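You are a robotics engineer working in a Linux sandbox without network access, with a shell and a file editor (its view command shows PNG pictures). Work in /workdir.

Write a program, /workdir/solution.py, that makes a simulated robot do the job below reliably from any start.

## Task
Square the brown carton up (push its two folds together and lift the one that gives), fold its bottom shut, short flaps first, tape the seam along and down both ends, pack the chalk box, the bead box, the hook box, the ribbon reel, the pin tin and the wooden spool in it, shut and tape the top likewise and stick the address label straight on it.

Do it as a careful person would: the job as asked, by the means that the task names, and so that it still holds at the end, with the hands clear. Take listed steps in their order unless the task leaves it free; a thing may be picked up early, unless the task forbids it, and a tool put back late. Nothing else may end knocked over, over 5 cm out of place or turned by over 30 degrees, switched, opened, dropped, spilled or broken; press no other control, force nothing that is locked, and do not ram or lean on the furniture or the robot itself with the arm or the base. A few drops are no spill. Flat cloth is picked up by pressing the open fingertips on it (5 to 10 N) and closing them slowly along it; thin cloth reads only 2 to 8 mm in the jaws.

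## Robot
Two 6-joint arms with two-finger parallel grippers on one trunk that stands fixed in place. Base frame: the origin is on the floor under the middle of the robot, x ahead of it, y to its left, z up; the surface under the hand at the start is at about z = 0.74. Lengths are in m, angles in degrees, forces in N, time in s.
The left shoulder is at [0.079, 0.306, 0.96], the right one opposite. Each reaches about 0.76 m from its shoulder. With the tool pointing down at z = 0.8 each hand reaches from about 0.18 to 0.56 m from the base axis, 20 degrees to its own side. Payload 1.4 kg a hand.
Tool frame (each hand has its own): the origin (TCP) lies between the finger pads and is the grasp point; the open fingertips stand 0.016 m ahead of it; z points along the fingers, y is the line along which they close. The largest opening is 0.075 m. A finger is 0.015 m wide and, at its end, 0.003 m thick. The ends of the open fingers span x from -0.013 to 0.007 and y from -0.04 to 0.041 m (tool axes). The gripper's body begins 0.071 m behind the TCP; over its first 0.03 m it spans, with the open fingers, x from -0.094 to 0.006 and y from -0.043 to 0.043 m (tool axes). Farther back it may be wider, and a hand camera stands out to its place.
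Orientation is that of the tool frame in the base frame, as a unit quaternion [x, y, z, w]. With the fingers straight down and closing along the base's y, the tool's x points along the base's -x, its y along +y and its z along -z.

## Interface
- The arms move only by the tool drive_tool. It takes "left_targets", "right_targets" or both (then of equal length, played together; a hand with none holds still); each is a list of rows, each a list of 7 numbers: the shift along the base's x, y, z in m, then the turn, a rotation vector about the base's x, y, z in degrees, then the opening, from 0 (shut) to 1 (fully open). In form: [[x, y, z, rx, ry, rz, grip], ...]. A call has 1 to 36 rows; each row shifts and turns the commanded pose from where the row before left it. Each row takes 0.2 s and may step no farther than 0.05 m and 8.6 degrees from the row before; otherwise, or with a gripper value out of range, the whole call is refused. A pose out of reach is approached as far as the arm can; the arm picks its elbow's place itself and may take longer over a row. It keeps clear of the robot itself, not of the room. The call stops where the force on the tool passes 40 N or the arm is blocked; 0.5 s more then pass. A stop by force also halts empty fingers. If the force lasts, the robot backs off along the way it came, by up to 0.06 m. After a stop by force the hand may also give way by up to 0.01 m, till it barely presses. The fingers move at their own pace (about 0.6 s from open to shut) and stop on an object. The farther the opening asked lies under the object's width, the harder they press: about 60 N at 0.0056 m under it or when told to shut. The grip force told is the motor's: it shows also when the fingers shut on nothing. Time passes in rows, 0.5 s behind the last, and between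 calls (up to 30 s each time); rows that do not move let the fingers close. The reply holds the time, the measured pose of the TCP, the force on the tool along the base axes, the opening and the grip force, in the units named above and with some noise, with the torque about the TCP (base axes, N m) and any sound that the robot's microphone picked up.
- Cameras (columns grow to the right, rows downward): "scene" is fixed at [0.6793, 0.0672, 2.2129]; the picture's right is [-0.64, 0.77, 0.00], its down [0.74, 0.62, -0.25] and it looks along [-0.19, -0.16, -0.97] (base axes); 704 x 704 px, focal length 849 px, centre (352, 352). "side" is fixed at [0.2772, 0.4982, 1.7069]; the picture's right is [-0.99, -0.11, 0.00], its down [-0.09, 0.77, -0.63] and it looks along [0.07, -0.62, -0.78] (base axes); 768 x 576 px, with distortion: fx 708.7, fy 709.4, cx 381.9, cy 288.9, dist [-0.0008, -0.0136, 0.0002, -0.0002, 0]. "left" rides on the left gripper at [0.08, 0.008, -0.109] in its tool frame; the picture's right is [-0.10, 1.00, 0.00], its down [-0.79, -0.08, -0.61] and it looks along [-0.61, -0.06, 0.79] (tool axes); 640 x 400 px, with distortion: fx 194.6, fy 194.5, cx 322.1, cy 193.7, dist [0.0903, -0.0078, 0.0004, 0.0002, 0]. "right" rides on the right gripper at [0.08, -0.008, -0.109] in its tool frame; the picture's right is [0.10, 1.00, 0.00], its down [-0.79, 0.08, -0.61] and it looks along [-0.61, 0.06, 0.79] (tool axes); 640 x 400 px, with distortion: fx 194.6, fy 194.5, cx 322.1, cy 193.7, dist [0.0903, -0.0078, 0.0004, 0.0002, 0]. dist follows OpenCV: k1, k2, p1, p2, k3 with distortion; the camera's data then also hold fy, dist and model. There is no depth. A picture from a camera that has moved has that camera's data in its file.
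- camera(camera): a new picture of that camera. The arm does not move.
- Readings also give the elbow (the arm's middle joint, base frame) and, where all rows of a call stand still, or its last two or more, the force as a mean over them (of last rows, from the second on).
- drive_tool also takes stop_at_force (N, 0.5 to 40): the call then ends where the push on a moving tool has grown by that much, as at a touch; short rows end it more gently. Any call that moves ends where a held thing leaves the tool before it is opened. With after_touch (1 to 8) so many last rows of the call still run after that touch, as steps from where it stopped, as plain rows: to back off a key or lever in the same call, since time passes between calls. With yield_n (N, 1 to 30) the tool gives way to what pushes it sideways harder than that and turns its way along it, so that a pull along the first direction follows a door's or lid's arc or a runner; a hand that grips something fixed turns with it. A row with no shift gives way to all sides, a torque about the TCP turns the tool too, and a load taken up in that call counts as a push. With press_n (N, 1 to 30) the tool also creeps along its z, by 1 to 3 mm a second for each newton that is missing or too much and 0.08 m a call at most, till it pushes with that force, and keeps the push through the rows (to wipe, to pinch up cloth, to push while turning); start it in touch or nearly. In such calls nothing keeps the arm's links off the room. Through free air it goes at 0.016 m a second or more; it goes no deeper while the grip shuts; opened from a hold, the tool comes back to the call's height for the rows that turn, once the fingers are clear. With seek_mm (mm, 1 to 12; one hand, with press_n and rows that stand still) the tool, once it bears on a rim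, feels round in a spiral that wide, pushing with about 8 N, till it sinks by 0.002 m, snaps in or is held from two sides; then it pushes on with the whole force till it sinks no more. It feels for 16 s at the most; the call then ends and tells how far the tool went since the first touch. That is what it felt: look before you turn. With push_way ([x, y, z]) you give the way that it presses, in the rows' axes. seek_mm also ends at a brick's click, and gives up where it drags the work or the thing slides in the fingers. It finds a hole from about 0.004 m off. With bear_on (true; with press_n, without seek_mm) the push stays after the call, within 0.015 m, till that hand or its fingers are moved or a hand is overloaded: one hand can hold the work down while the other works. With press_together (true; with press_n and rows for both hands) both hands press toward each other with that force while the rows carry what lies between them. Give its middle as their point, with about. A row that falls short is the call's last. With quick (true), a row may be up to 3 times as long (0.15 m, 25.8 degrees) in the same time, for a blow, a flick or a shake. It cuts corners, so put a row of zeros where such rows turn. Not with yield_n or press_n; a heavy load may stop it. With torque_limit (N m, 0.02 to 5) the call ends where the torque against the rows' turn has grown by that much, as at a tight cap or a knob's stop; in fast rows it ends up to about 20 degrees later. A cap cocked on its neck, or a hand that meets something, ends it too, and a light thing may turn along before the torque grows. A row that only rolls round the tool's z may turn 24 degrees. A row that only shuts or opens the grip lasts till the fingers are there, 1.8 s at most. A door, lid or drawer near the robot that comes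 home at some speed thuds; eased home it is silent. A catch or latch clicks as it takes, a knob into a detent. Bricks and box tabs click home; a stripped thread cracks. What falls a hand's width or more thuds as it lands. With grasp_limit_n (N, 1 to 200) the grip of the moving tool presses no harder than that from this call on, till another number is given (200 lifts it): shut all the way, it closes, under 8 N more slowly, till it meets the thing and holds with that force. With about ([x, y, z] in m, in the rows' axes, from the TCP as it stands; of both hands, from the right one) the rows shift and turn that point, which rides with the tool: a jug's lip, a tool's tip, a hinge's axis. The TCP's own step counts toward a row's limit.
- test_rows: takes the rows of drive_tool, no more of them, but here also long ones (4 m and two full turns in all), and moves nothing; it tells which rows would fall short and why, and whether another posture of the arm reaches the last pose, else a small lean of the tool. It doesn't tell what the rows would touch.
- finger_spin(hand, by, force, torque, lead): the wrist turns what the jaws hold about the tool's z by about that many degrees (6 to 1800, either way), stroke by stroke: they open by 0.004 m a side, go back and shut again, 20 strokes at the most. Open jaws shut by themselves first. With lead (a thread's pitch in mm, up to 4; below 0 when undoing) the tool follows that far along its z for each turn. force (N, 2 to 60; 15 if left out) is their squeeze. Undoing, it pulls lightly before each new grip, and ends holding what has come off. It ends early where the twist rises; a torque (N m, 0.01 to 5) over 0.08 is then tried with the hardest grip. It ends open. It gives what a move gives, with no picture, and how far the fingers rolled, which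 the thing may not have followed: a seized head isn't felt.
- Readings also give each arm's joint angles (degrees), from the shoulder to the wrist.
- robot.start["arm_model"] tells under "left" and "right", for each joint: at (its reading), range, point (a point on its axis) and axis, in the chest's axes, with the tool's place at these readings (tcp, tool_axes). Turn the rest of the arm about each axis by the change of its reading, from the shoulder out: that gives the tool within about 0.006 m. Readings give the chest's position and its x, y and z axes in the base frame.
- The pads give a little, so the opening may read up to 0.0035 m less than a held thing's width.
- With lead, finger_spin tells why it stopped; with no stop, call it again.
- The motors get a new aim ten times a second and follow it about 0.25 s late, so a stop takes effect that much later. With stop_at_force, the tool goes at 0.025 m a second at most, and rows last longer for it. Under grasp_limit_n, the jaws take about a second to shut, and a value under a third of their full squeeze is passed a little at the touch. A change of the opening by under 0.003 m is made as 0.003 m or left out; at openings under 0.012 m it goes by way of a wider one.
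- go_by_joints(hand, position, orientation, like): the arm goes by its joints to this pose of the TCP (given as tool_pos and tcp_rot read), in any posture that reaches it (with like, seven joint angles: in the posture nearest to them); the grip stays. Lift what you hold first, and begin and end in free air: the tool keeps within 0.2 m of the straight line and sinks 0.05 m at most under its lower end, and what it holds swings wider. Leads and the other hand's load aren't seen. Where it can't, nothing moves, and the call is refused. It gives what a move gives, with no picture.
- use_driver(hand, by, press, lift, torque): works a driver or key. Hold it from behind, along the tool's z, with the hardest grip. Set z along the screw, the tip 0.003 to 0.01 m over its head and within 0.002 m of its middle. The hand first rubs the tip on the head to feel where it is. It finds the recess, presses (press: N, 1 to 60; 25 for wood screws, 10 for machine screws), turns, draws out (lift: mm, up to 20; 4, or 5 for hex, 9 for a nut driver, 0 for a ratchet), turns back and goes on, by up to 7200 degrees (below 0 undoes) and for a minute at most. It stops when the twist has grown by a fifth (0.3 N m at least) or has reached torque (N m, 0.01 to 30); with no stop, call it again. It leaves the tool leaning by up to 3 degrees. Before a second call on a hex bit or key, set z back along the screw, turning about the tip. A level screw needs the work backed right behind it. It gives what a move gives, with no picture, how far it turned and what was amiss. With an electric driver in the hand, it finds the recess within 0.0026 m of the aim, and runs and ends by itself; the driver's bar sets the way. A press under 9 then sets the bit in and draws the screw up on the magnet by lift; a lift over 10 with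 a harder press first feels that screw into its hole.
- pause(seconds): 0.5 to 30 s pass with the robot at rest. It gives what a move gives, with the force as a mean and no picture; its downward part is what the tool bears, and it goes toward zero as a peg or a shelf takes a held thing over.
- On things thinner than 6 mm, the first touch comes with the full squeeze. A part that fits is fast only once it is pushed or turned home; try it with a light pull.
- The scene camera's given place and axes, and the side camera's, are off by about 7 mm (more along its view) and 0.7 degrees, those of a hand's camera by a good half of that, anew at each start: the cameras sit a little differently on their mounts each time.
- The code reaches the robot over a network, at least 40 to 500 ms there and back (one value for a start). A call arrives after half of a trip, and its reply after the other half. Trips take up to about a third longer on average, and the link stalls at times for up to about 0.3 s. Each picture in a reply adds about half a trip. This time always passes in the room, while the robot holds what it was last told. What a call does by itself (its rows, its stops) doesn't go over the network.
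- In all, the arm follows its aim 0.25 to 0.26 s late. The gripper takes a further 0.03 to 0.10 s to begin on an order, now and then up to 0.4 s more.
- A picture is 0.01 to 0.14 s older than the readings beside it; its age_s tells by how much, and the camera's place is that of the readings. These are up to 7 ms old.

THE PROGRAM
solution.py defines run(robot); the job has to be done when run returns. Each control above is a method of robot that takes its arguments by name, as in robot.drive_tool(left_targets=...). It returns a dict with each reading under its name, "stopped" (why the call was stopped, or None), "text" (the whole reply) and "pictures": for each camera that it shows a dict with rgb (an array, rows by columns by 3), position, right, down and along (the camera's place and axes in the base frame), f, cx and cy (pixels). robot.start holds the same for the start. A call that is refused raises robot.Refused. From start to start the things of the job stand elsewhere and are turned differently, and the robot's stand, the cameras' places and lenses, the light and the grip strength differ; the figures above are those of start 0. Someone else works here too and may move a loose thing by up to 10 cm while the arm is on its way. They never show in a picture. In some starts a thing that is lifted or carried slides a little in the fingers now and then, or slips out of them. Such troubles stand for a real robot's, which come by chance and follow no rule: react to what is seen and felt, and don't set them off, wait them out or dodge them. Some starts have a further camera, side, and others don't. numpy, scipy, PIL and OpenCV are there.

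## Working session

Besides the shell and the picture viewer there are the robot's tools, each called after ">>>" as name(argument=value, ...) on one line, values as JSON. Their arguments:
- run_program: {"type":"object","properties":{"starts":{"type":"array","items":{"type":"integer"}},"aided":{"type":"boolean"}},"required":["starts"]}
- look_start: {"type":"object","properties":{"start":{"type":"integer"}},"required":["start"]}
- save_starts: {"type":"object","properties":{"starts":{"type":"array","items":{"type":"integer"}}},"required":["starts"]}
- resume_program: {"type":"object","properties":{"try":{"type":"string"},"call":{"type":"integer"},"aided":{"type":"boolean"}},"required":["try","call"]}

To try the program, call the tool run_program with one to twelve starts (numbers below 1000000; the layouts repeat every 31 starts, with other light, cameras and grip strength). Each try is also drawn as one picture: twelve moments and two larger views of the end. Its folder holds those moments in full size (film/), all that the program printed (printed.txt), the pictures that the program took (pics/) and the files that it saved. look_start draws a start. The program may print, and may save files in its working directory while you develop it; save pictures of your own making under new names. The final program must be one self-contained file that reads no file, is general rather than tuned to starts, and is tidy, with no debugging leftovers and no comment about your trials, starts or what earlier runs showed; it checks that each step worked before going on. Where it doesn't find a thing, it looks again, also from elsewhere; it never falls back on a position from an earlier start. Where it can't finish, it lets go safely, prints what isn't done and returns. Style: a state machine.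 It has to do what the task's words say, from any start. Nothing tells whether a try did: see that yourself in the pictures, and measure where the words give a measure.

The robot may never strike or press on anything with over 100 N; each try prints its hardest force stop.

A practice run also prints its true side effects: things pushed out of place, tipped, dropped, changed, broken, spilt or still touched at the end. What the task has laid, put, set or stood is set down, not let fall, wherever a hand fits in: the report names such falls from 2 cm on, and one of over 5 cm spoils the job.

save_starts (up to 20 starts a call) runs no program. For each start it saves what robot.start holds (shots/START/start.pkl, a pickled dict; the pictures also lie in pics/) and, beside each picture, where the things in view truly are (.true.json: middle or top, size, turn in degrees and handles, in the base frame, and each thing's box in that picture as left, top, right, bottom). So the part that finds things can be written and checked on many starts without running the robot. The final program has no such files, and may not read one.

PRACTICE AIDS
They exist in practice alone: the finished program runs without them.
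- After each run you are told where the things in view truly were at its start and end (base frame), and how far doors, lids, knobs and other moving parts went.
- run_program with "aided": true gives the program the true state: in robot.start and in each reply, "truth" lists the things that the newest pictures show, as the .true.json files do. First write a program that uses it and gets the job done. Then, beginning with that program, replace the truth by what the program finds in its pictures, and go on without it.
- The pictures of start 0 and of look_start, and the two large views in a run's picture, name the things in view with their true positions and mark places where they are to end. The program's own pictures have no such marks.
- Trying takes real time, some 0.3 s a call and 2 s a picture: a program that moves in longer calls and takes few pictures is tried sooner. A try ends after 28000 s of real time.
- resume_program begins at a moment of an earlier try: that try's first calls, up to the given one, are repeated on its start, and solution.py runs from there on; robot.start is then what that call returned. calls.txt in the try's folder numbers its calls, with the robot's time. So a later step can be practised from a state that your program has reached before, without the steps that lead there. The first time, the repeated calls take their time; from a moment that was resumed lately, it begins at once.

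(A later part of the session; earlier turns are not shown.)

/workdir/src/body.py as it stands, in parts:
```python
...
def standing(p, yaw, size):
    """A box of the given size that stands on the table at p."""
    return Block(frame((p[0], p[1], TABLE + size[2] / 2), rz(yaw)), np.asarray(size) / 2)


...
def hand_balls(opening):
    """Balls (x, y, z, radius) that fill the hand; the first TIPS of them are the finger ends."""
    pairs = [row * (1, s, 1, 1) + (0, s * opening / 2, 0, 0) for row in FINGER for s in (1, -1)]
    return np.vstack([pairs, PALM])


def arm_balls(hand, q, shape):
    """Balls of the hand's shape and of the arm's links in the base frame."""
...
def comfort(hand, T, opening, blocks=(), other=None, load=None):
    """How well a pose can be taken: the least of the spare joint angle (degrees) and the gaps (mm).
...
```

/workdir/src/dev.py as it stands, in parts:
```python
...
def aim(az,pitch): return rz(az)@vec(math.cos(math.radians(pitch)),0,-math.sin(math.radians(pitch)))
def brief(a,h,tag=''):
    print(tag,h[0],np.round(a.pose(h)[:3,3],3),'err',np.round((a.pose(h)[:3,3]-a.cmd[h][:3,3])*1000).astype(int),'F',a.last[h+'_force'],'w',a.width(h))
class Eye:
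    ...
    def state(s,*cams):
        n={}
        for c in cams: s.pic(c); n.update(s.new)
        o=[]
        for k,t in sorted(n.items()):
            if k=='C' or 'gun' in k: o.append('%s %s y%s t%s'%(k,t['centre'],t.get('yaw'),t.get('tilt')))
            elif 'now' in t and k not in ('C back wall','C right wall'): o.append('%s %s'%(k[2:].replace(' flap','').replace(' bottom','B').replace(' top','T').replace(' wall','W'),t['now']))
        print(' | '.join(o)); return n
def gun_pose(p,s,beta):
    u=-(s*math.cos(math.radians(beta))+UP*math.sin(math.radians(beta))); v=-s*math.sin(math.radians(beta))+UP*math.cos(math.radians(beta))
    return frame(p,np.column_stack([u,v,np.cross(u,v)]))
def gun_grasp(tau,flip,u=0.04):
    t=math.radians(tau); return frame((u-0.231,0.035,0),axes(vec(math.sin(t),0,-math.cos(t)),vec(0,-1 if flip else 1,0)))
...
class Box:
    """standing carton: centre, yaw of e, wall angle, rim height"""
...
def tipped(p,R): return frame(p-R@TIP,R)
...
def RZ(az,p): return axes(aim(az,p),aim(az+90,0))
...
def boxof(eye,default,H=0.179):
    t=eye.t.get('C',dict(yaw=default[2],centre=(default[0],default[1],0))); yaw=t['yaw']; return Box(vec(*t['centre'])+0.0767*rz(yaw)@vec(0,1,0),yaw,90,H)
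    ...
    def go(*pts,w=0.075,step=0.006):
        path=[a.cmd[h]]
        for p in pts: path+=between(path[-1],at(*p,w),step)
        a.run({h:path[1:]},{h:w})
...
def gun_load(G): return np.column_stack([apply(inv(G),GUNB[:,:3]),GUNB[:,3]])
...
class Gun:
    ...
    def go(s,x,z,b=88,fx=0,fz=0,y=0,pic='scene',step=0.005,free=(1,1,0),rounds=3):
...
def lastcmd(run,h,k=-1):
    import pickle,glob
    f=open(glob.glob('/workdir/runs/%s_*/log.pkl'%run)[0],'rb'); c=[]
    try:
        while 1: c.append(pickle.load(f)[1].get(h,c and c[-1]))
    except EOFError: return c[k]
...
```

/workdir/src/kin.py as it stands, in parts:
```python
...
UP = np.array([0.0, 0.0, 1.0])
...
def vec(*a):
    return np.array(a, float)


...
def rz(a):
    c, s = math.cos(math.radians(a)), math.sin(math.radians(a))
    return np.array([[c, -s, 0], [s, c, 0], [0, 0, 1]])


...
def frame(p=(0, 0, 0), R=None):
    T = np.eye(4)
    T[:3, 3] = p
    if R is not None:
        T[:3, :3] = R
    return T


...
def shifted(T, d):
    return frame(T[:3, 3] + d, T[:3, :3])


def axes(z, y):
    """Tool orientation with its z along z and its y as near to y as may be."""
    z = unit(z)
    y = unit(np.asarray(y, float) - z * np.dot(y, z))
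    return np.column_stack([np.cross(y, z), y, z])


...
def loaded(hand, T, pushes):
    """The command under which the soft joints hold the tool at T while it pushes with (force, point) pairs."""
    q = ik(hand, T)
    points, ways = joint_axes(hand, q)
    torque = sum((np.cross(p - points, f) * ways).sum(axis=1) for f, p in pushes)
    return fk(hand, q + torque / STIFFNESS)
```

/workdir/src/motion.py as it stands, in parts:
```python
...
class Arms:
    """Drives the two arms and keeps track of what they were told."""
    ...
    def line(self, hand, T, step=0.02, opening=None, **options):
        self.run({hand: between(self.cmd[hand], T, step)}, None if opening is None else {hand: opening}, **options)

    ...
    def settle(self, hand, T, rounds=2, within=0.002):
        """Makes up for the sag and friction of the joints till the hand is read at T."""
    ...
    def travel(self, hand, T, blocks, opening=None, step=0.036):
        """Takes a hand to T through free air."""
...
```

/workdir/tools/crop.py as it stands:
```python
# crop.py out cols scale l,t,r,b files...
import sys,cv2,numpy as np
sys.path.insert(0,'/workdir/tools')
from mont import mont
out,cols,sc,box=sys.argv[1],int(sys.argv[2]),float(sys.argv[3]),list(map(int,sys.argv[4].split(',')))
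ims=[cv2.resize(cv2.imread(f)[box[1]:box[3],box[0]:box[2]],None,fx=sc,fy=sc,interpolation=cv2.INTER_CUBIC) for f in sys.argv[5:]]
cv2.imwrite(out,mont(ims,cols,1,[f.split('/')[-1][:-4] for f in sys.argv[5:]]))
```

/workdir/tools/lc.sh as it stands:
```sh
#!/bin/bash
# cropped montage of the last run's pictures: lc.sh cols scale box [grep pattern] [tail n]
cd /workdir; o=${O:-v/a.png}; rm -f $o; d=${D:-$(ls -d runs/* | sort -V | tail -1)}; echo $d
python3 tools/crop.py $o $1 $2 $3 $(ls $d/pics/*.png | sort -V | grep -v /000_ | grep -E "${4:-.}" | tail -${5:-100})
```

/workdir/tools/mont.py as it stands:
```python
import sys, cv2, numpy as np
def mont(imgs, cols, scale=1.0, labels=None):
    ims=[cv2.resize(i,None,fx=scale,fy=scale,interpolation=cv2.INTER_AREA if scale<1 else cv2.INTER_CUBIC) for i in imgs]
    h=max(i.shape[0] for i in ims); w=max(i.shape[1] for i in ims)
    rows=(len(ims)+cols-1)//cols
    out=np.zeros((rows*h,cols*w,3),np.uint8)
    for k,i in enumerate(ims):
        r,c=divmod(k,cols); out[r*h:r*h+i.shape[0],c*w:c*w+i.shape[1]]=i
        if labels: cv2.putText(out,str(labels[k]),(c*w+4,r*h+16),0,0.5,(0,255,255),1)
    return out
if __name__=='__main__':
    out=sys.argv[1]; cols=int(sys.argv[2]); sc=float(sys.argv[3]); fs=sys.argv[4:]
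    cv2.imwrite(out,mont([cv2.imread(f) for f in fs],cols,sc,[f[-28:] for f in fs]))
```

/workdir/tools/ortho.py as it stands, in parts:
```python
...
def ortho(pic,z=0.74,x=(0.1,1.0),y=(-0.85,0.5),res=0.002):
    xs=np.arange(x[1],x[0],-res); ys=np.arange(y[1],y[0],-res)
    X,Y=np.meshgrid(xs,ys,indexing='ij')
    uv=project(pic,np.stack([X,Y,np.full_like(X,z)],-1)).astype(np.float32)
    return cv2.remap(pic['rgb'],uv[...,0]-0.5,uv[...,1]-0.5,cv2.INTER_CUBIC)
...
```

View /workdir/v/a.png

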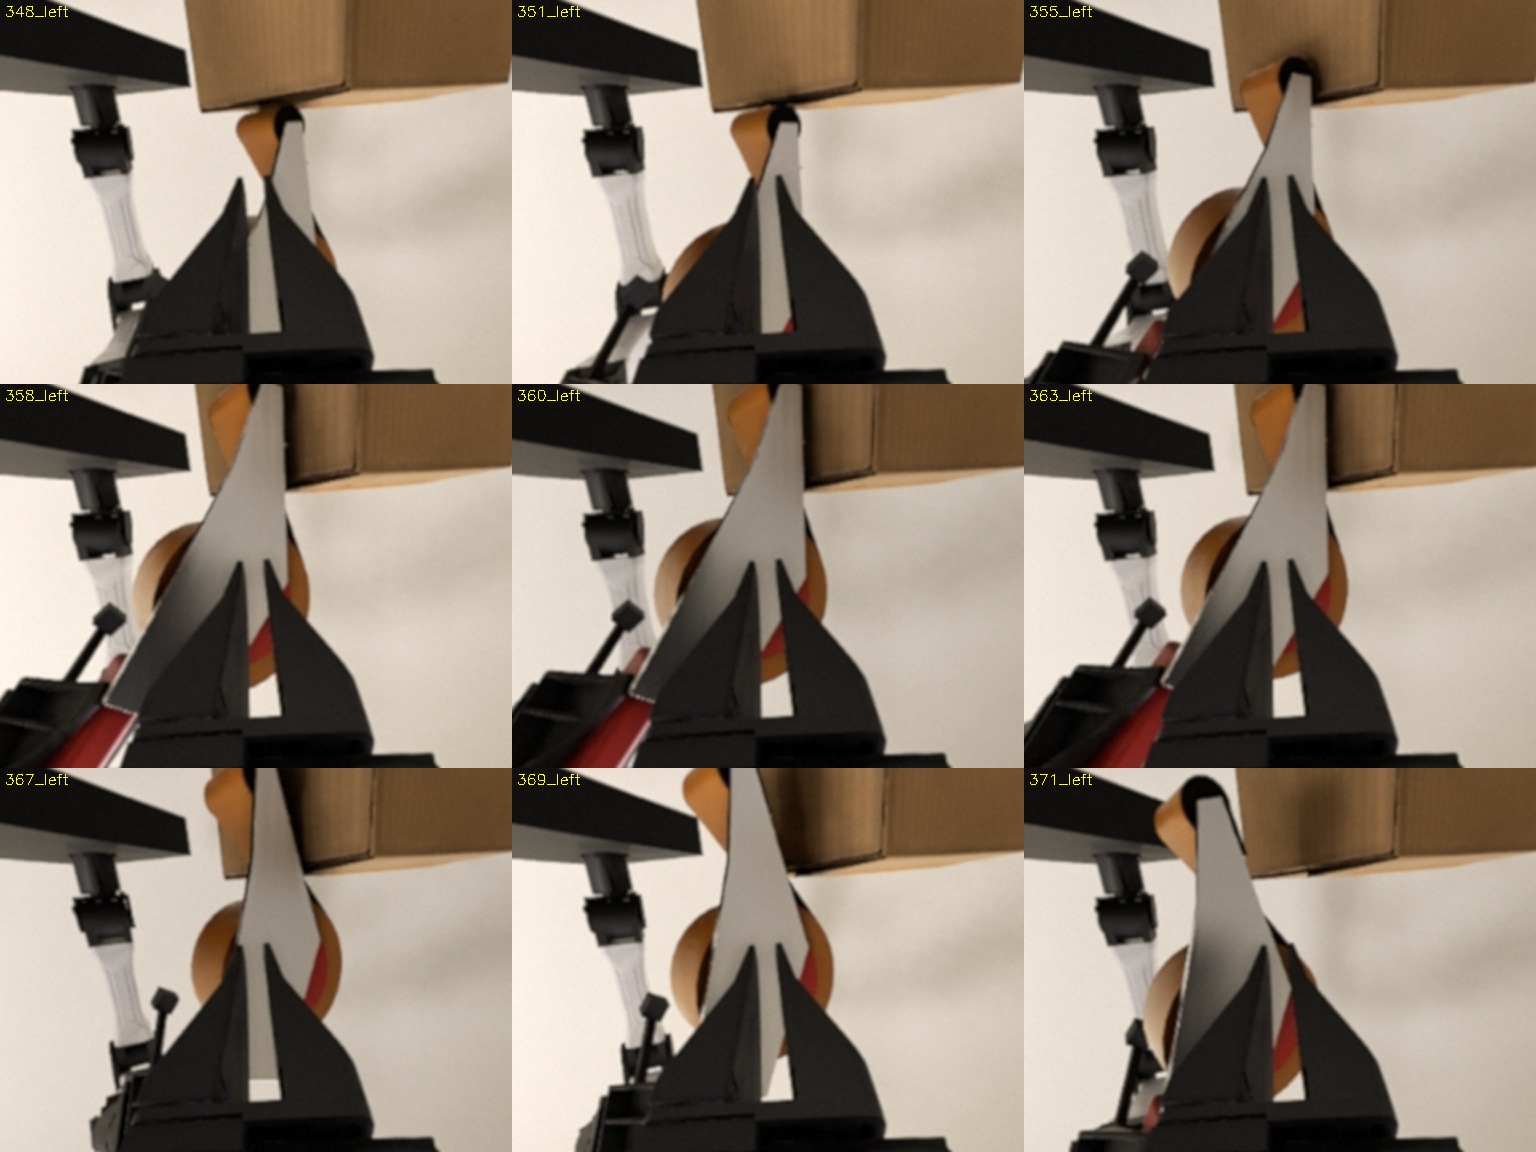

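```bash
cd /workdir; python3 tools/crop.py v/a.png 2 2.6 130,200,450,440 $(ls runs/058_start16/pics/*scene.png | tail -1); python3 tools/crop.py v/b.png 1 2.4 380,0,640,260 runs/052_start16/pics/290_left.png; python3 -c "
import cv2,numpy as np
a=cv2.imread('v/a.png')[:,:832]; b=cv2.imread('v/b.png')[::-1,::-1]; cv2.imwrite('v/a.png',np.hstack([a,b]))"
```

```text
(no output)
```

View /workdir/v/a.png

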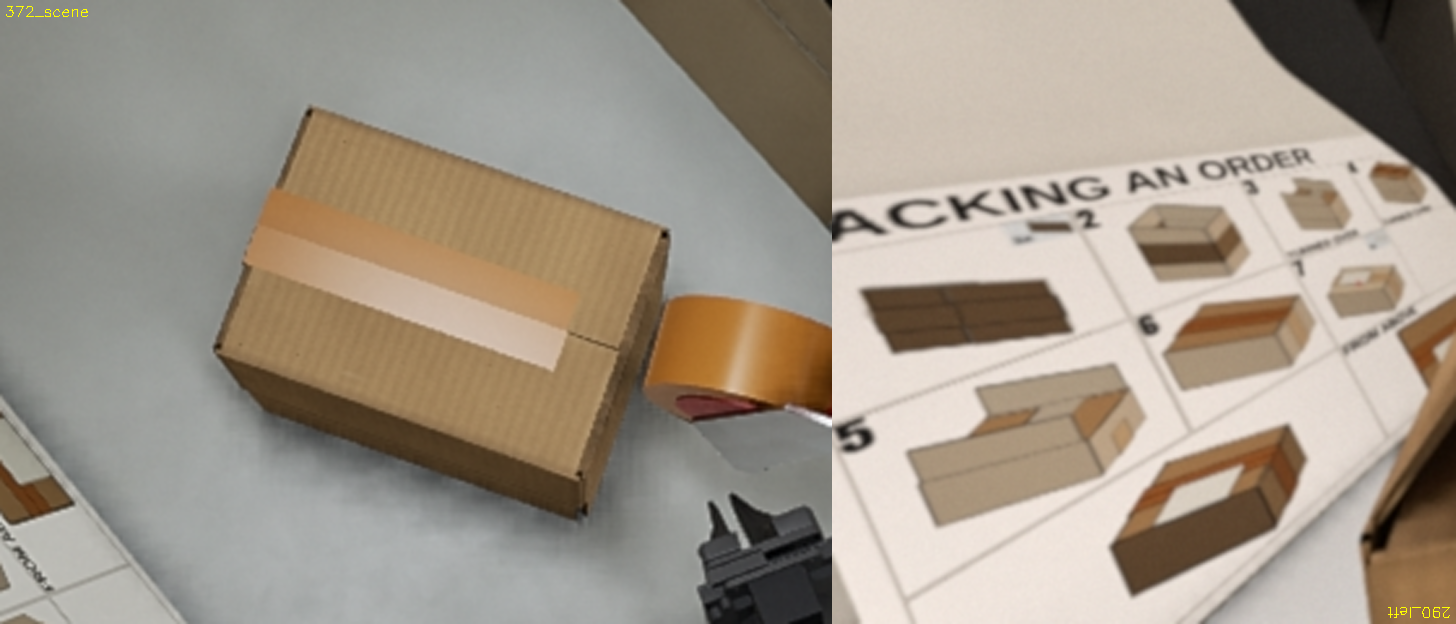

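```bash
cd /workdir; python3 tools/crop.py v/a.png 3 1.7 130,200,450,440 $(ls runs/057_start16/pics/*scene.png | tail -3)
```

```text
(no output)
```

View /workdir/v/a.png

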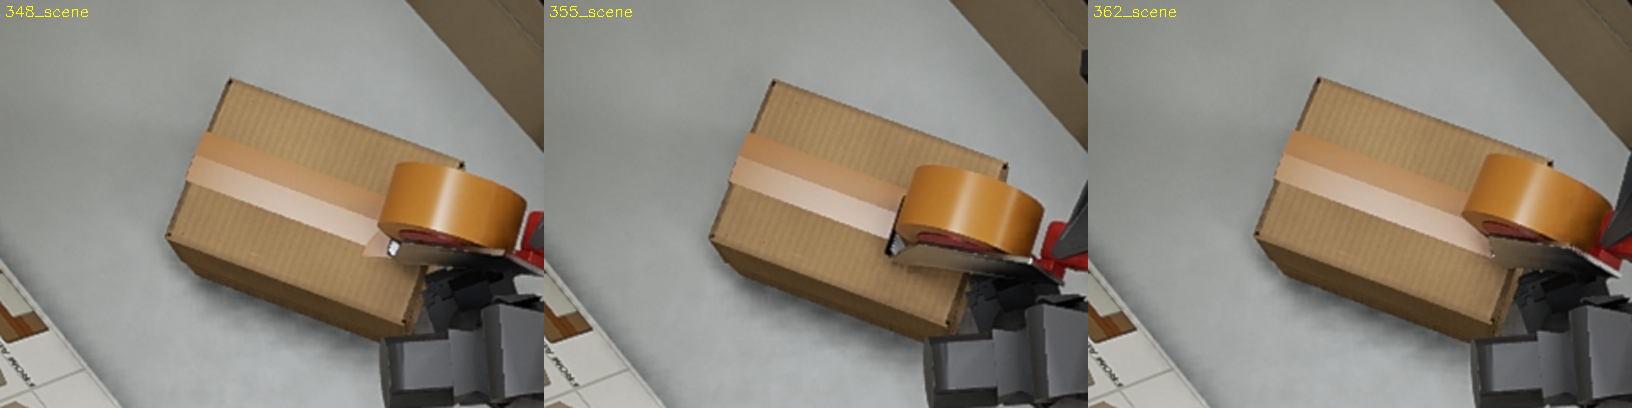

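```bash
cd /workdir; cat tools/tab.py | head -30; cat > v/lay.py <<'E'
import json,glob,sys,pickle
sys.path.insert(0,'/workdir/src')
from kin import *
def things(s):
    T={}
    for f in glob.glob(f'/workdir/shots/{s}/pics/*.true.json'):
        for x in json.load(open(f))['things']: T[x['name']]=x
    return T
if __name__=='__main__':
  for s in range(31):
    T=things(s); C=T['brown carton']; c=vec(*C['centre']); R=rz(C['yaw'])
    it=[T[n]['centre'][:2] for n in ('chalk box','bead box','hook box','ribbon reel','pin tin','wooden spool') if n in T]
    L=T.get('address label')
    print(s,C['centre'][:2],int(C['yaw']),'room',int(T['spool rod']['yaw']) if 'spool rod' in T else '?','lab',L and (L['centre'][:2],int(L['yaw'])),' '.join('%d,%d'%(x*100,y*100) for x,y in sorted(it,key=lambda p:p[1])))
E
python3 v/lay.py
```

```text
import json,pickle,glob,numpy as np
names=set()
for s in range(31):
    st=pickle.load(open(f'shots/{s}/start.pkl','rb'))
    T={}
    for f in glob.glob(f'shots/{s}/pics/*.true.json'):
        for t in json.load(open(f))['things']: T[t['name']]=t; names.add(t['name'])
    c=T.get('brown carton'); l=T.get('address label')
    print(s, 'side' in st['pictures'], 'carton',c and (c['centre'],c['size'],c['yaw']), 'label', l and (l['centre'],l['yaw']), 'L',st['left_tool_pos'],'R',st['right_tool_pos'], 'cam',st['pictures']['scene']['position'], st['pictures']['scene']['f'])
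    for n,t in T.items():
        if 'tape' in n or 'gun' in n: print('    ',t)
print(names)
0 [0.423, -0.264] -107 room ? lab ([0.65, -0.001], -119) 30,-10 37,-7 29,0 47,2 29,8 38,10
1 [0.524, -0.201] -98 room ? lab ([0.739, 0.013], -92) 71,-17 40,-3 48,-3 55,5 40,10 68,13
2 [0.518, -0.082] -93 room -85 lab ([0.641, 0.16], -82) 33,-8 38,8 53,9 46,11 34,16 36,24
3 [0.465, -0.066] -91 room -91 lab ([0.651, 0.18], -91) 61,7 43,8 53,10 45,26 62,28 54,29
4 [0.462, -0.152] -56 room ? lab ([0.665, 0.027], -64) 31,-2 55,1 46,5 34,8 48,14 42,15
5 [0.447, -0.19] -91 room ? lab ([0.657, 0.072], -93) 61,-5 37,-1 50,0 33,7 53,13 39,19Traceback (most recent call last):
  File "/workdir/v/lay.py", line 11, in <module>
    T=things(s); C=T['brown carton']; c=vec(*C['centre']); R=rz(C['yaw'])
                   ~^^^^^^^^^^^^^^^^
KeyError: 'brown carton'
```

```bash
cd /workdir; python3 - <<'E'
s=open('v/lay.py').read()
s=s.replace("    return T\n","""    if 'brown carton' not in T and 'brown carton inside' in T:
        i=T['brown carton inside']; T['brown carton']=dict(centre=[round(float(x),3) for x in vec(*i['top'])+0.044*rz(i['yaw'])@vec(0,1,0)],yaw=i['yaw'])
    return T
""").replace("T=things(s); C=","T=things(s)\n    if 'brown carton' not in T: print(s,list(T)); continue\n    C=")
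open('v/lay.py','w').write(s)
E
python3 v/lay.py | tail -25 | cut -c1-200; python3 - <<'E'
import sys,pickle; sys.path.insert(0,'/workdir/tools')
from ortho import *
ims=[]
for s in range(31):
    st=pickle.load(open(f'/workdir/shots/{s}/start.pkl','rb'))
    o=ortho(st['pictures']['scene'],x=(0.1,0.9),y=(-0.8,0.45),res=0.004)[...,::-1].copy()
    for yy in (0.3,-0.3,0): cv2.circle(o,(int((0.45-yy)/0.004),197),3,(0,255,0),-1)
    ims.append(o)
cv2.imwrite('/workdir/v/a.png',mont(ims,5,1,list(range(31))))
E
```

```text
6 [0.445, -0.075] -90 room ? lab ([0.687, 0.207], -105) 61,6 36,11 50,11 58,23 44,25 35,26
7 [0.423, -0.133] -100 room -90 lab ([0.507, 0.119], -94) 29,0 55,0 29,9 37,9 34,20 42,22
8 [0.489, -0.214] -65 room ? lab ([0.72, 0.041], -102) 62,-1 55,-1 48,1 61,7 39,12 61,15
9 [0.542, -0.178] -88 room ? lab ([0.678, 0.103], -85) 43,-3 50,4 58,6 42,11 34,12 52,14
10 [0.452, -0.231] -116 room ? lab ([0.655, 0.078], -94) 59,-7 50,-1 31,1 39,2 54,10 34,14
11 [0.495, -0.043] -114 room ? lab ([0.619, 0.213], -87) 63,7 51,13 32,13 42,21 52,23 57,32
12 [0.429, -0.177] -89 room ? lab ([0.661, 0.133], -88) 61,-3 42,-1 34,2 56,8 37,14 44,16
13 [0.478, -0.051] -93 room -94 lab ([0.649, 0.136], -81) 44,13 52,13 36,15 61,26 31,27 40,27
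14 [0.514, -0.075] -82 room ? lab ([0.716, 0.092], -84) 67,-2 52,9 34,13 54,18 44,19 62,19
15 [0.347, -0.28] -114 room ? lab ([0.594, -0.018], -96) 51,-11 37,-8 28,-8 26,4 42,4 51,8
16 [0.431, -0.122] -86 room -86 lab ([0.594, 0.14], -86) 26,2 49,7 27,11 38,17 41,22 31,23
17 [0.498, -0.207] -97 room ? lab ([0.755, 0.067], -95) 57,-3 68,-2 45,1 48,9 57,14 42,15
18 [0.494, -0.138] -66 room -90 lab ([0.641, 0.184], -79) 31,0 44,10 53,17 29,20 44,22 36,24
19 [0.406, -0.128] -87 room -87 lab ([0.575, 0.129], -87) 56,0 26,1 36,3 45,4 28,19 42,21
20 [0.434, -0.304] -83 room -93 lab ([0.571, 0.02], -90) 36,-14 50,-13 37,-7 45,5 33,6 25,12
21 [0.502, -0.206] -112 room ? lab ([0.681, 0.094], -77) 34,-5 63,-5 34,5 46,6 42,13 57,15
22 [0.388, -0.175] -74 room ? lab ([0.577, 0.097], -84) 57,-2 29,-1 46,3 34,7 45,12 55,20
23 [0.438, -0.199] -82 room -93 lab ([0.579, 0.086], -91) 27,-2 56,-2 35,0 41,10 50,12 32,16
24 [0.54, -0.071] -108 room -94 lab ([0.707, 0.122], -127) 36,-1 38,11 59,13 47,19 36,21 61,24
25 [0.489, -0.055] -66 room ? lab ([0.632, 0.291], -55) 68,4 58,13 45,16 35,23 48,27 40,33
26 [0.514, -0.123] -71 room -92 lab ([0.646, 0.175], -88) 38,2 67,3 47,5 40,13 56,16 42,26
27 [0.375, -0.284] -80 room ? lab ([0.486, -0.062], -85) 61,-8 27,-5 37,0 60,6 35,8 47,10
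28 [0.476, -0.207] -66 room ? lab ([0.676, 0.03], -79) 66,-18 41,0 33,4 56,4 48,9 41,15
29 [0.469, -0.207] -95 room ? lab ([0.668, 0.028], -95) 52,-5 33,-5 33,2 46,8 38,9 49,14
30 [0.396, 0.016] -75 room -86 lab ([0.534, 0.233], -78) 19,3 57,8 34,19 24,20 23,28 34,31
```

View /workdir/v/a.png

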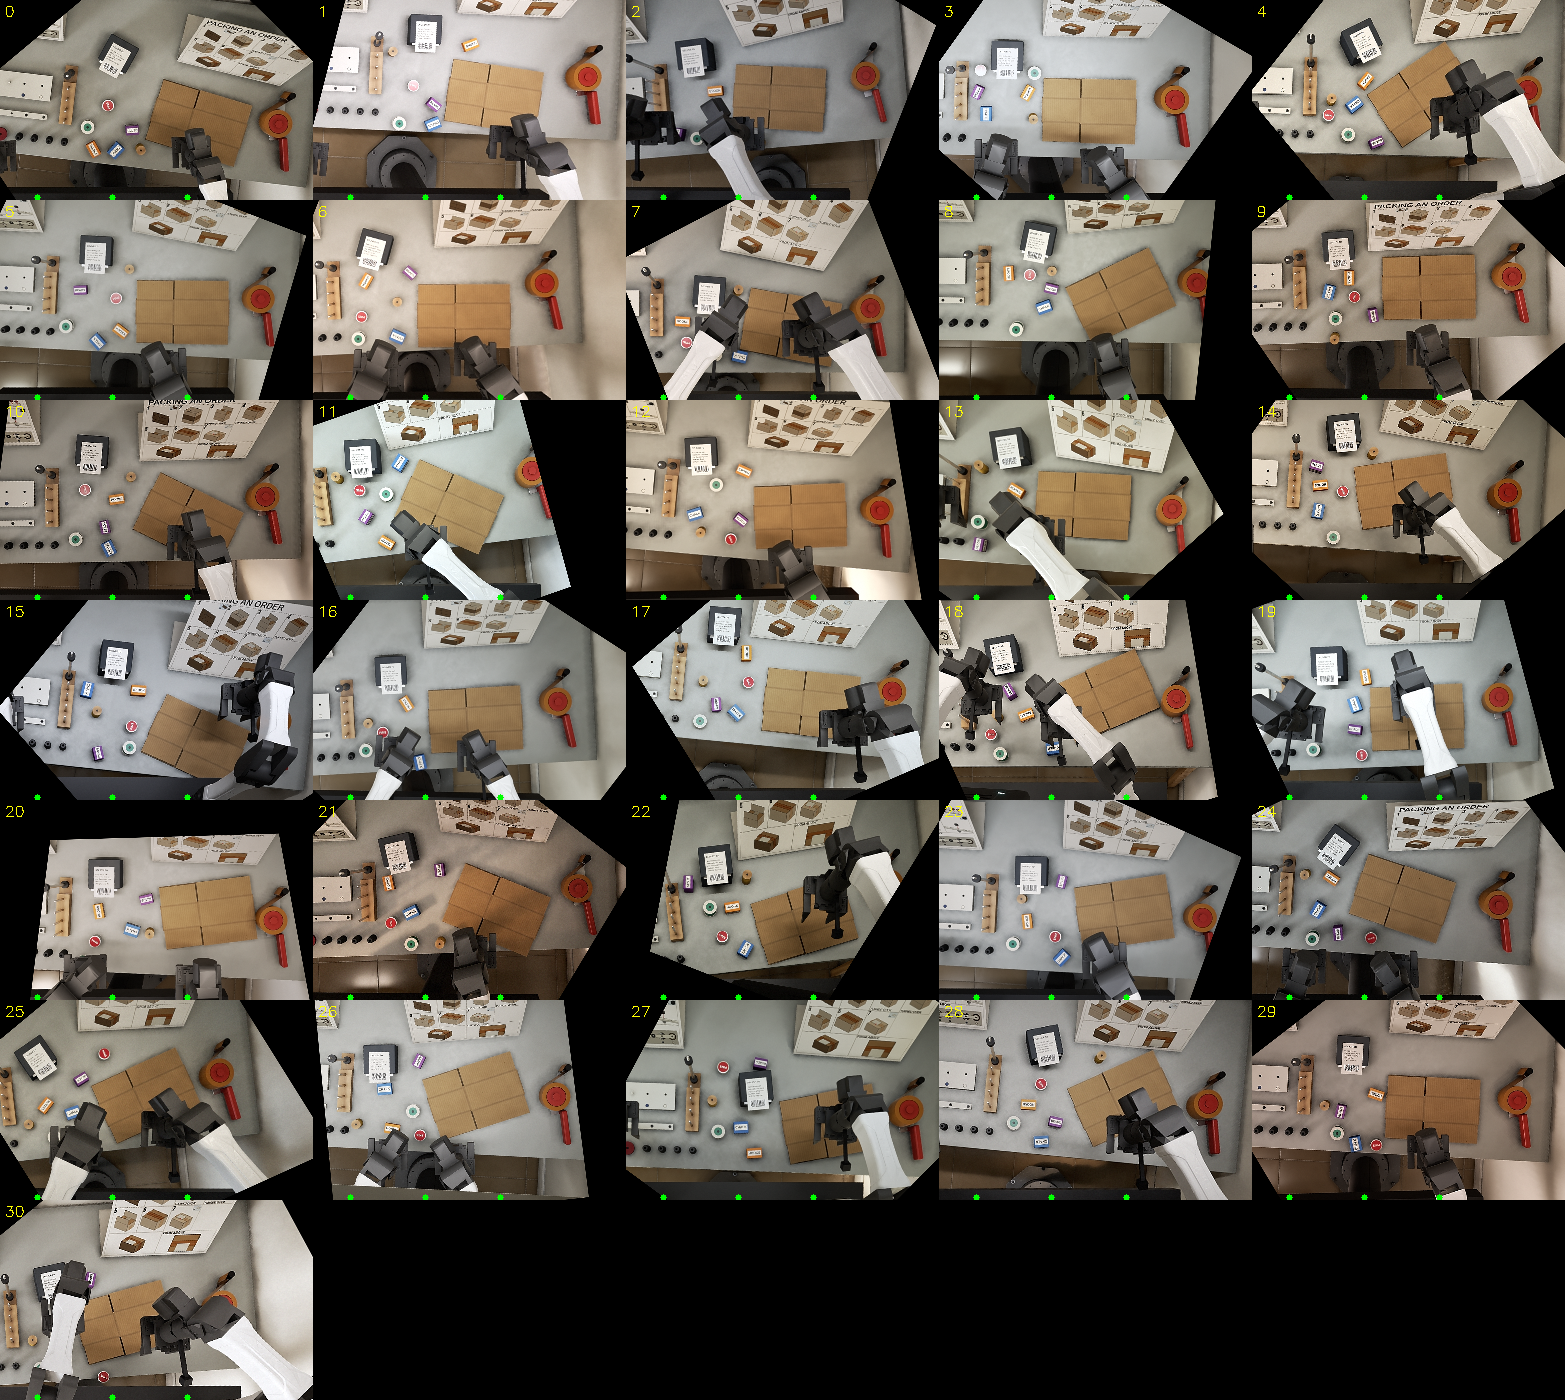

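```bash
cd /workdir; cat > v/t8.py <<'E'
import sys; sys.path.insert(0,'src')
from dev import *
ITEMS=[standing((0.4,0.2),0,(0.6,0.6,0.045))]
def gpath(B,tau,sel):
    top=B.c+UP*B.H; G=gun_grasp(tau,1,0.04); out=[]
    for x,z,b in sel:
        T=gun_pose(top+x*B.e+z*UP,-B.e,b)@G; out.append((T,gun_load(G)))
    return out
FIRST=[(0.15,-0.06,88),(0.13,0.02,88),(0.05,0.02,88)]; LAST=[(-0.03,0.02,75),(-0.11,0.02,55),(-0.128,-0.06,48),(-0.14,-0.06,70)]
def gc(B,tau):
    return min(comfort('right',T,0.022,[standing(B.c,B.yaw,(0.227,0.157,B.H))]) for T,l in gpath(B,tau,FIRST+LAST))
def paddle(B,x,y,daz,sg,px,p=10):
    R=axes(aim(B.yaw+daz,p),sg*UP); return frame(B.c+UP*B.H+x*B.e+y*B.f-R@vec(px,-sg*0.043,-0.085),R)
def hold(B,tau):
    oth=np.vstack([arm_balls('right',ik('right',T),np.vstack([hand_balls(0.022),l])) for T,l in gpath(B,tau,LAST)])
    return max((round(comfort('left',paddle(B,x,0.065,daz,sg,px),0.0,ITEMS,oth)),x,daz,sg) for x in (-0.08,-0.03) for daz in (-60,-40,-20,0,15) for sg,px in ((1,-0.085),))
def tiphold(B,tau):
    oth=np.vstack([arm_balls('right',ik('right',T),np.vstack([hand_balls(0.022),l])) for T,l in gpath(B,tau,LAST)])
    return max((round(comfort('left',tipped(B.c+UP*B.H+x*B.e+0.065*B.f,RZ(B.yaw+daz,p)@rz(r)),0.0,ITEMS+[standing(B.c,B.yaw,(0.227,0.157,B.H-0.02))],oth)),x,daz,p,r) for x in (-0.08,-0.03) for daz in (-60,-40,-20) for p in (15,30) for r in (0,-40,40))
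def pad0(B,tau):
    oth=np.vstack([arm_balls('right',ik('right',T),np.vstack([hand_balls(0.022),l])) for T,l in gpath(B,tau,FIRST)])
    return max((round(comfort('left',paddle(B,-0.085,0,daz,sg,-0.044),0.0,ITEMS,oth)),daz,sg) for daz in (-20,0,20) for sg in (1,))
for H in (0.179,0.107):
  for c in [(0.38,-0.29),(0.47,-0.2),(0.42,-0.15),(0.45,-0.06),(0.42,0.0)]:
    az=math.degrees(math.atan2(c[1]-0.3,c[0]-0.06))
    for d in (-30,-15,0,15):
        B=Box(c,az+d,90,H); g=gc(B,25)
        print(H,c,round(az+d),'gun',round(g),*(('pad',pad0(B,25),'hold',hold(B,25),'tip',tiphold(B,25)) if g>-20 else ()))
E
python3 v/t8.py
```

```text
0.179 (0.38, -0.29) -92 gun 20 pad (25, 20, 1) hold (-58, -0.08, 15, 1) tip (-36, -0.08, -20, 15, 0)
0.179 (0.38, -0.29) -77 gun 25 pad (29, 20, 1) hold (-21, -0.08, -20, 1) tip (13, -0.08, -40, 15, 0)
0.179 (0.38, -0.29) -62 gun 30 pad (32, 20, 1) hold (3, -0.08, 0, 1) tip (21, -0.08, -40, 15, 0)
0.179 (0.38, -0.29) -47 gun -10 pad (37, 20, 1) hold (4, -0.03, 0, 1) tip (23, -0.08, -60, 15, 40)
0.179 (0.47, -0.2) -81 gun 27 pad (25, 20, 1) hold (-34, -0.03, 15, 1) tip (-35, -0.08, -20, 15, -40)
0.179 (0.47, -0.2) -66 gun 36 pad (29, 20, 1) hold (-40, -0.08, -20, 1) tip (13, -0.08, -40, 15, 0)
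0.179 (0.47, -0.2) -51 gun 40 pad (32, 20, 1) hold (3, -0.08, 0, 1) tip (21, -0.08, -40, 15, 0)
0.179 (0.47, -0.2) -36 gun -120
0.179 (0.42, -0.15) -81 gun 21 pad (25, 20, 1) hold (-59, -0.03, -20, 1) tip (-51, -0.08, -20, 15, 40)
0.179 (0.42, -0.15) -66 gun 28 pad (28, 20, 1) hold (-32, -0.08, -40, 1) tip (12, -0.08, -40, 15, 0)
0.179 (0.42, -0.15) -51 gun 36 pad (32, 20, 1) hold (1, -0.08, 0, 1) tip (21, -0.08, -40, 15, 0)
0.179 (0.42, -0.15) -36 gun 33 pad (37, 20, 1) hold (4, -0.03, 0, 1) tip (23, -0.08, -60, 15, 40)
0.179 (0.45, -0.06) -73 gun 20 pad (25, 20, 1) hold (-77, -0.03, 0, 1) tip (-48, -0.03, -40, 30, 40)
0.179 (0.45, -0.06) -58 gun 33 pad (28, 20, 1) hold (-24, -0.08, -20, 1) tip (7, -0.08, -40, 15, 0)
0.179 (0.45, -0.06) -43 gun 44 pad (32, 20, 1) hold (1, -0.08, -20, 1) tip (21, -0.08, -40, 15, 0)
0.179 (0.45, -0.06) -28 gun 9 pad (38, 20, 1) hold (4, -0.03, 0, 1) tip (23, -0.08, -60, 15, 40)
0.179 (0.42, 0.0) -70 gun -120
0.179 (0.42, 0.0) -55 gun 30 pad (24, 20, 1) hold (-33, -0.03, -40, 1) tip (-6, -0.08, -40, 15, 0)
0.179 (0.42, 0.0) -40 gun 40 pad (26, 20, 1) hold (1, -0.08, -20, 1) tip (21, -0.08, -60, 30, 0)
0.179 (0.42, 0.0) -25 gun 21 pad (32, 20, 1) hold (4, -0.03, 0, 1) tip (21, -0.08, -40, 15, 0)
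0.107 (0.38, -0.29) -92 gun 20 pad (25, 20, 1) hold (-70, -0.08, 15, 1) tip (-42, -0.08, -20, 15, 0)
0.107 (0.38, -0.29) -77 gun 17 pad (29, 20, 1) hold (-36, -0.08, -20, 1) tip (7, -0.08, -20, 30, -40)
0.107 (0.38, -0.29) -62 gun -9 pad (32, 20, 1) hold (3, -0.08, 0, 1) tip (20, -0.08, -40, 30, -40)
0.107 (0.38, -0.29) -47 gun -17 pad (37, 20, 1) hold (4, -0.03, 0, 1) tip (21, -0.08, -60, 30, 0)
0.107 (0.47, -0.2) -81 gun 27 pad (25, 20, 1) hold (-55, -0.08, 15, 1) tip (-36, -0.08, -20, 15, 0)
0.107 (0.47, -0.2) -66 gun 36 pad (29, 20, 1) hold (-43, -0.08, -20, 1) tip (7, -0.08, -20, 30, -40)
0.107 (0.47, -0.2) -51 gun 31 pad (32, 20, 1) hold (3, -0.08, 0, 1) tip (21, -0.08, -60, 30, 0)
0.107 (0.47, -0.2) -36 gun 13 pad (37, 20, 1) hold (4, -0.03, 0, 1) tip (21, -0.08, -60, 30, 0)
0.107 (0.42, -0.15) -81 gun 21 pad (25, 20, 1) hold (-77, -0.03, 15, 1) tip (-43, -0.08, -20, 15, 0)
0.107 (0.42, -0.15) -66 gun 28 pad (25, 20, 1) hold (-15, -0.08, -20, 1) tip (14, -0.08, -40, 30, -40)
0.107 (0.42, -0.15) -51 gun 6 pad (27, 20, 1) hold (1, -0.08, 0, 1) tip (21, -0.08, -60, 30, 0)
0.107 (0.42, -0.15) -36 gun -1 pad (33, 20, 1) hold (4, -0.03, 0, 1) tip (21, -0.08, -60, 30, 0)
0.107 (0.45, -0.06) -73 gun 24 pad (20, 20, 1) hold (-68, -0.03, 0, 1) tip (-38, -0.08, -20, 15, 40)
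0.107 (0.45, -0.06) -58 gun 33 pad (17, 20, 1) hold (-30, -0.08, -20, 1) tip (9, -0.08, -40, 30, -40)
0.107 (0.45, -0.06) -43 gun 25 pad (19, 20, 1) hold (1, -0.08, -20, 1) tip (21, -0.08, -60, 30, 0)
0.107 (0.45, -0.06) -28 gun 25 pad (25, 20, 1) hold (4, -0.03, 0, 1) tip (21, -0.08, -60, 30, 0)
0.107 (0.42, 0.0) -70 gun 17 pad (10, 20, 1) hold (-32, -0.08, -20, 1) tip (-34, -0.03, -40, 15, 0)
0.107 (0.42, 0.0) -55 gun 9 pad (6, 20, 1) hold (-33, -0.03, -40, 1) tip (-7, -0.08, -40, 15, -40)
0.107 (0.42, 0.0) -40 gun -1 pad (8, 20, 1) hold (1, -0.08, -20, 1) tip (21, -0.08, -60, 30, 0)
0.107 (0.42, 0.0) -25 gun 2 pad (15, 20, 1) hold (4, -0.03, 0, 1) tip (21, -0.08, -60, 30, 0)
```

```bash
cd /workdir
cat > solution.py <<'E'
import sys; sys.path.insert(0,'/workdir/src')
from dev import *
def run(robot):
    a=Arms(robot); eye=Eye(robot); D=(0.408,-0.204,-57); h='right'; a.opening[h]=0; l='left'
    B=boxof(eye,D); g=Gun(a,B,eye); a.cmd[h]=lastcmd('057',h,1); a.load[h]=gun_load(g.G)
    P=dict(pic=None,y=0.003); g.off=vec(0,-0.012,0)
    g.go(-0.06,0.022,70,0,-6,**P)
    p=g.top-0.075*B.e+0.055*B.f; L=tipped(p,RZ(B.yaw-42,20))
    a.travel(l,shifted(L,0.045*UP),[standing(B.c,B.yaw,(0.227,0.157,B.H))],0); a.settle(l,shifted(L,0.045*UP)); a.line(l,shifted(L,0.012*UP))
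    a.line(l,loaded(l,shifted(L,0.012*UP),[(-15*UP,p)]),0.008); brief(a,l); eye.state('scene')
    P['pic']='scene'
    g.go(-0.095,0.022,52,-1,-6,**P); g.go(-0.12,0.022,50,-1,-5,**P); g.go(-0.134,0.018,50,1,-3,rounds=1,**P); g.go(-0.14,0.005,50,2.5,-2,rounds=1,**P)
    g.go(-0.14,-0.015,50,4,-1,rounds=1,**P); eye.state('left'); g.go(-0.14,-0.055,50,4,-1,rounds=1,**P); eye.state('left')
    P['pic']=None
    for b in (56,62,68,74): g.go(-0.14,-0.055,b,4,0,rounds=1,**P)
    eye.state('left'); g.go(-0.16,-0.05,70,0,0,**P); g.go(-0.19,-0.0,70,0,0,**P); eye.state('scene','left','side')
E
python3 tools/dry.py 058 16
```

```text
Traceback (most recent call last):
  File "/workdir/tools/dry.py", line 40, in <module>
    f=Fake(); runpy.run_path('/workdir/solution.py')['run'](f); print('DRY ok',f.n,'calls',round(f.t),'s',file=sys.stderr)
  File "/workdir/tools/dry.py", line 12, in __init__
    s.T={h:frame(get(h+'_tool_pos'),Rot.from_quat(get(h+'_tcp_rot')).as_matrix()) for h in HANDS}
                 ~~~^^^^^^^^^^^^^^^
  File "/workdir/tools/dry.py", line 8, in get
    def get(key): return json.loads(re.findall(r'^%s: (.*)$'%key,txt,re.M)[k])
                                    ~~~~~~~~~~~~~~~~~~~~~~~~~~~~~~~~~~~~~~^^^
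IndexError: list index out of range
```

```bash
cd /workdir; n=$(grep -c ^time_s runs/058_start16/log.txt); python3 tools/dry.py 058 $n
```

```text
DRY ok 22 calls 42 s
```

>>> resume_program(try="058_start16", call=293, aided=true)

```text
start 16: the program crashed; ended at 548 s after 28 calls; force stops 0; side effects: np carton back bottom is still touched; np gun is still touched; picture: runs/059_start16/film.png
truly, at the start (base frame, m): brown carton middle [0.431, -0.122, 0.742], turned -86.0 degrees; chalk box middle [0.266, 0.022, 0.752], turned -166.0 degrees; brown carton inside top [0.387, -0.125, 0.818], turned -86.0 degrees; bead box middle [0.279, 0.111, 0.757], turned 15.0 degrees; hook box middle [0.496, 0.079, 0.75], turned 34.0 degrees; ribbon reel middle [0.31, 0.235, 0.754], turned 18.0 degrees; pin tin middle [0.382, 0.17, 0.753], turned -86.0 degrees; wooden spool middle [0.418, 0.228, 0.76], turned -174.0 degrees; address label middle [0.594, 0.14, 0.815], turned -86.0 degrees; brown carton left bottom flap middle [0.344, -0.093, 0.748], turned to 0.0 degrees (shut 90.0, open 0.0); brown carton front bottom flap middle [0.343, -0.128, 0.742], turned to 0.0 degrees (shut 90.0, open 0.0); spool rod middle [0.377, 0.305, 0.794], turned -86.0 degrees; brown carton left wall middle [0.429, -0.087, 0.748], turned to 2.0 degrees (shut 90.0, open 0.0); brown carton back bottom flap middle [0.353, -0.278, 0.751], turned to 0.0 degrees (shut 90.0, open 0.0); cone holder middle [0.284, 0.294, 0.757], turned -86.0 degrees; spool rod middle [0.418, 0.308, 0.794], turned -86.0 degrees
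truly, at the end (base frame, m): brown carton middle [0.405, -0.206, 0.866], turned -57.0 degrees; chalk box middle [0.266, 0.022, 0.752], turned -166.0 degrees; brown carton inside top [0.469, -0.165, 0.911], turned -57.0 degrees; bead box middle [0.279, 0.111, 0.757], turned 15.0 degrees; hook box middle [0.496, 0.079, 0.75], turned 34.0 degrees; ribbon reel middle [0.31, 0.235, 0.754], turned 18.0 degrees; pin tin middle [0.382, 0.17, 0.753], turned -86.0 degrees; wooden spool middle [0.418, 0.228, 0.76], turned -174.0 degrees; address label middle [0.594, 0.14, 0.815], turned -86.0 degrees; brown carton left bottom flap middle [0.429, -0.102, 0.913], turned to 89.9 degrees (shut 90.0, open 0.0); red tape gun middle [0.386, -0.011, 1.057], turned -58.0 degrees; brown carton back bottom flap middle [0.501, -0.142, 0.918], turned to 87.9 degrees (shut 90.0, open 0.0); brown carton back wall middle [0.533, -0.122, 0.866], turned to 89.6 degrees (shut 90.0, open 0.0); brown carton left wall middle [0.408, -0.07, 0.866], turned to 90.4 degrees (shut 90.0, open 0.0); brown carton front bottom flap middle [0.437, -0.186, 0.917], turned to 90.2 degrees (shut 90.0, open 0.0); brown carton right bottom flap middle [0.509, -0.226, 0.912], turned to 91.5 degrees (shut 90.0, open 0.0)
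truly, parts that move: brown carton left bottom flap turns from 90 (shut) to 0 (open) degrees: 0 at the start, 0 to 90 on the way, 89.9 at the end; brown carton front bottom flap turns from 90 (shut) to 0 (open) degrees: 0 at the start, 0 to 90.3 on the way, 90.2 at the end; brown carton left wall turns from 90 (shut) to 0 (open) degrees: 2 at the start, 2 to 90.4 on the way, 90.4 at the end; brown carton back bottom flap turns from 90 (shut) to 0 (open) degrees: 0 at the start, 0 to 87.9 on the way, 87.9 at the end; brown carton right bottom flap turns from 90 (shut) to 0 (open) degrees: 91.5 at the start, 91.5 to 91.5 on the way, 91.5 at the end; brown carton left top flap turns from 90 (shut) to 0 (open) degrees: 0 at the start, 0 to 0 on the way, 0 at the end; brown carton back wall turns from 90 (shut) to 0 (open) degrees: 89.6 at the start, 89.6 to 89.6 on the way, 89.6 at the end; brown carton back top flap turns from 90 (shut) to 0 (open) degrees: 2.3 at the start, 2.2 to 2.3 on the way, 2.2 at the end
ntB 90.2 | leftB 89.9 | leftW 90.4 | rightB 91.5 | red tape gun [0.444, -0.116, 1.084] y-57.0 t88
(-0.095, 0.022, 52, -1, -6) roller [-0.098  0.004  0.021] b 53 off [ 0.003 -0.01   0.   ] [-2.   1.7  1. ] ['heard: rip']
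(-0.12, 0.022, 50, -1, -5) roller [-0.121  0.003  0.02 ] b 51 off [ 0.003 -0.01   0.   ] [ 1.8 -2.4 -2.5] []
(-0.134, 0.018, 50, 1, -3) roller [-0.122 -0.001  0.02 ] b 49 off [-0.006 -0.007  0.   ] [ 1.3 -1.9 -5.4] []
(-0.14, 0.005, 50, 2.5, -2) roller [-0.119 -0.002  0.019] b 46 off [-0.021 -0.003  0.   ] [ 0.5 -0.5 -2.4] []
(-0.14, -0.015, 50, 4, -1) roller [-0.113 -0.002  0.016] b 42 off [-0.04 -0.    0.  ] [ 1.3 -0.4  0. ] ['heard: rip']
C [0.406, -0.205, 0.866] y-57.0 t90 | backB 87.8 | frontB 90.2 | leftB 89.9 | leftW 90.4 | rightB 91.5 | red tape gun [0.382, -0.011, 1.06] y-55.0 t87
(-0.14, -0.055, 50, 4, -1) roller [-0.106 -0.001  0.008] b 35 off [-0.064  0.002  0.   ] [-0.9  0.6  8.7] ['heard: rip']
C [0.406, -0.205, 0.866] y-57.0 t90 | backB 87.9 | frontB 90.2 | leftB 89.9 | leftW 90.4 | rightB 91.5 | red tape gun [0.38, -0.003, 1.048] y-56.0 t88
(-0.14, -0.055, 56, 4, 0) roller [-0.112 -0.002  0.009] b 38 off [-0.084  0.006  0.   ] [-0.9  2.   6.9] []
(-0.14, -0.055, 62, 4, 0) roller [-0.114  0.001  0.01 ] b 41 off [-0.102  0.007  0.   ] [0.1 0.4 6.7] []
Traceback (most recent call last):
  File "solution.py", line 15, in run
    for b in (56,62,68,74): g.go(-0.14,-0.055,b,4,0,rounds=1,**P)
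                            ~~~~^^^^^^^^^^^^^^^^^^^^^^^^^^^^^^^^^
  File "/workdir/src/dev.py", line 131, in go
    a.line('right',loaded('right',P@s.G,[(3.7*UP,apply(P,(-0.12,0.045,0))),(fx*B.e+fz*UP,P[:3,3])]),step); hs+=heard(a)
    ~~~~~~^^^^^^^^^^^^^^^^^^^^^^^^^^^^^^^^^^^^^^^^^^^^^^^^^^^^^^^^^^^^^^^^^^^^^^^^^^^^^^^^^^^^^^^^^^^^^^^
  File "/workdir/src/motion.py", line 97, in line
    self.run({hand: between(self.cmd[hand], T, step)}, None if opening is None else {hand: opening}, **options)
    ~~~~~~~~^^^^^^^^^^^^^^^^^^^^^^^^^^^^^^^^^^^^^^^^^^^^^^^^^^^^^^^^^^^^^^^^^^^^^^^^^^^^^^^^^^^^^^^^^^^^^^^^^^^
  File "/workdir/src/motion.py", line 94, in run
    raise Trouble(stop)
motion.Trouble: right hand out of reach, approached as far as the arm can: row 2 (row 2: the arm would meet the other arm; short by 0.003 m and 3.0 degrees)
```

```bash
cd /workdir; tail -54 runs/059_start16/calls.txt | awk '{printf "%s:%s ",$1,substr($4,1,1)}'; tools/lc.sh 4 1.2 150,200,470,440 scene; O=v/b.png tools/lc.sh 4 0.8 120,0,520,300 left; python3 -c "
import cv2,numpy as np
cv2.imwrite('v/a.png',np.vstack([cv2.imread('v/a.png')[:,:1536],cv2.resize(cv2.imread('v/b.png'),None,fx=1.2,fy=1.2)]))"
```

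```text
268:d 269:c 270:d 271:c 272:d 273:c 274:d 275:p 276:d 277:c 278:d 279:c 280:d 281:c 282:d 283:c 284:d 285:c 286:d 287:c 288:d 289:p 290:d 291:d 292:p 293:d 294:p 295:d 296:d 297:d 298:d 299:d 300:d 301:d 302:c 303:d 304:d 305:d 306:c 307:d 308:c 309:d 310:c 311:d 312:c 313:d 314:c 315:c 316:d 317:c 318:c 319:d 320:d 321:d runs/059_start16
runs/059_start16
```

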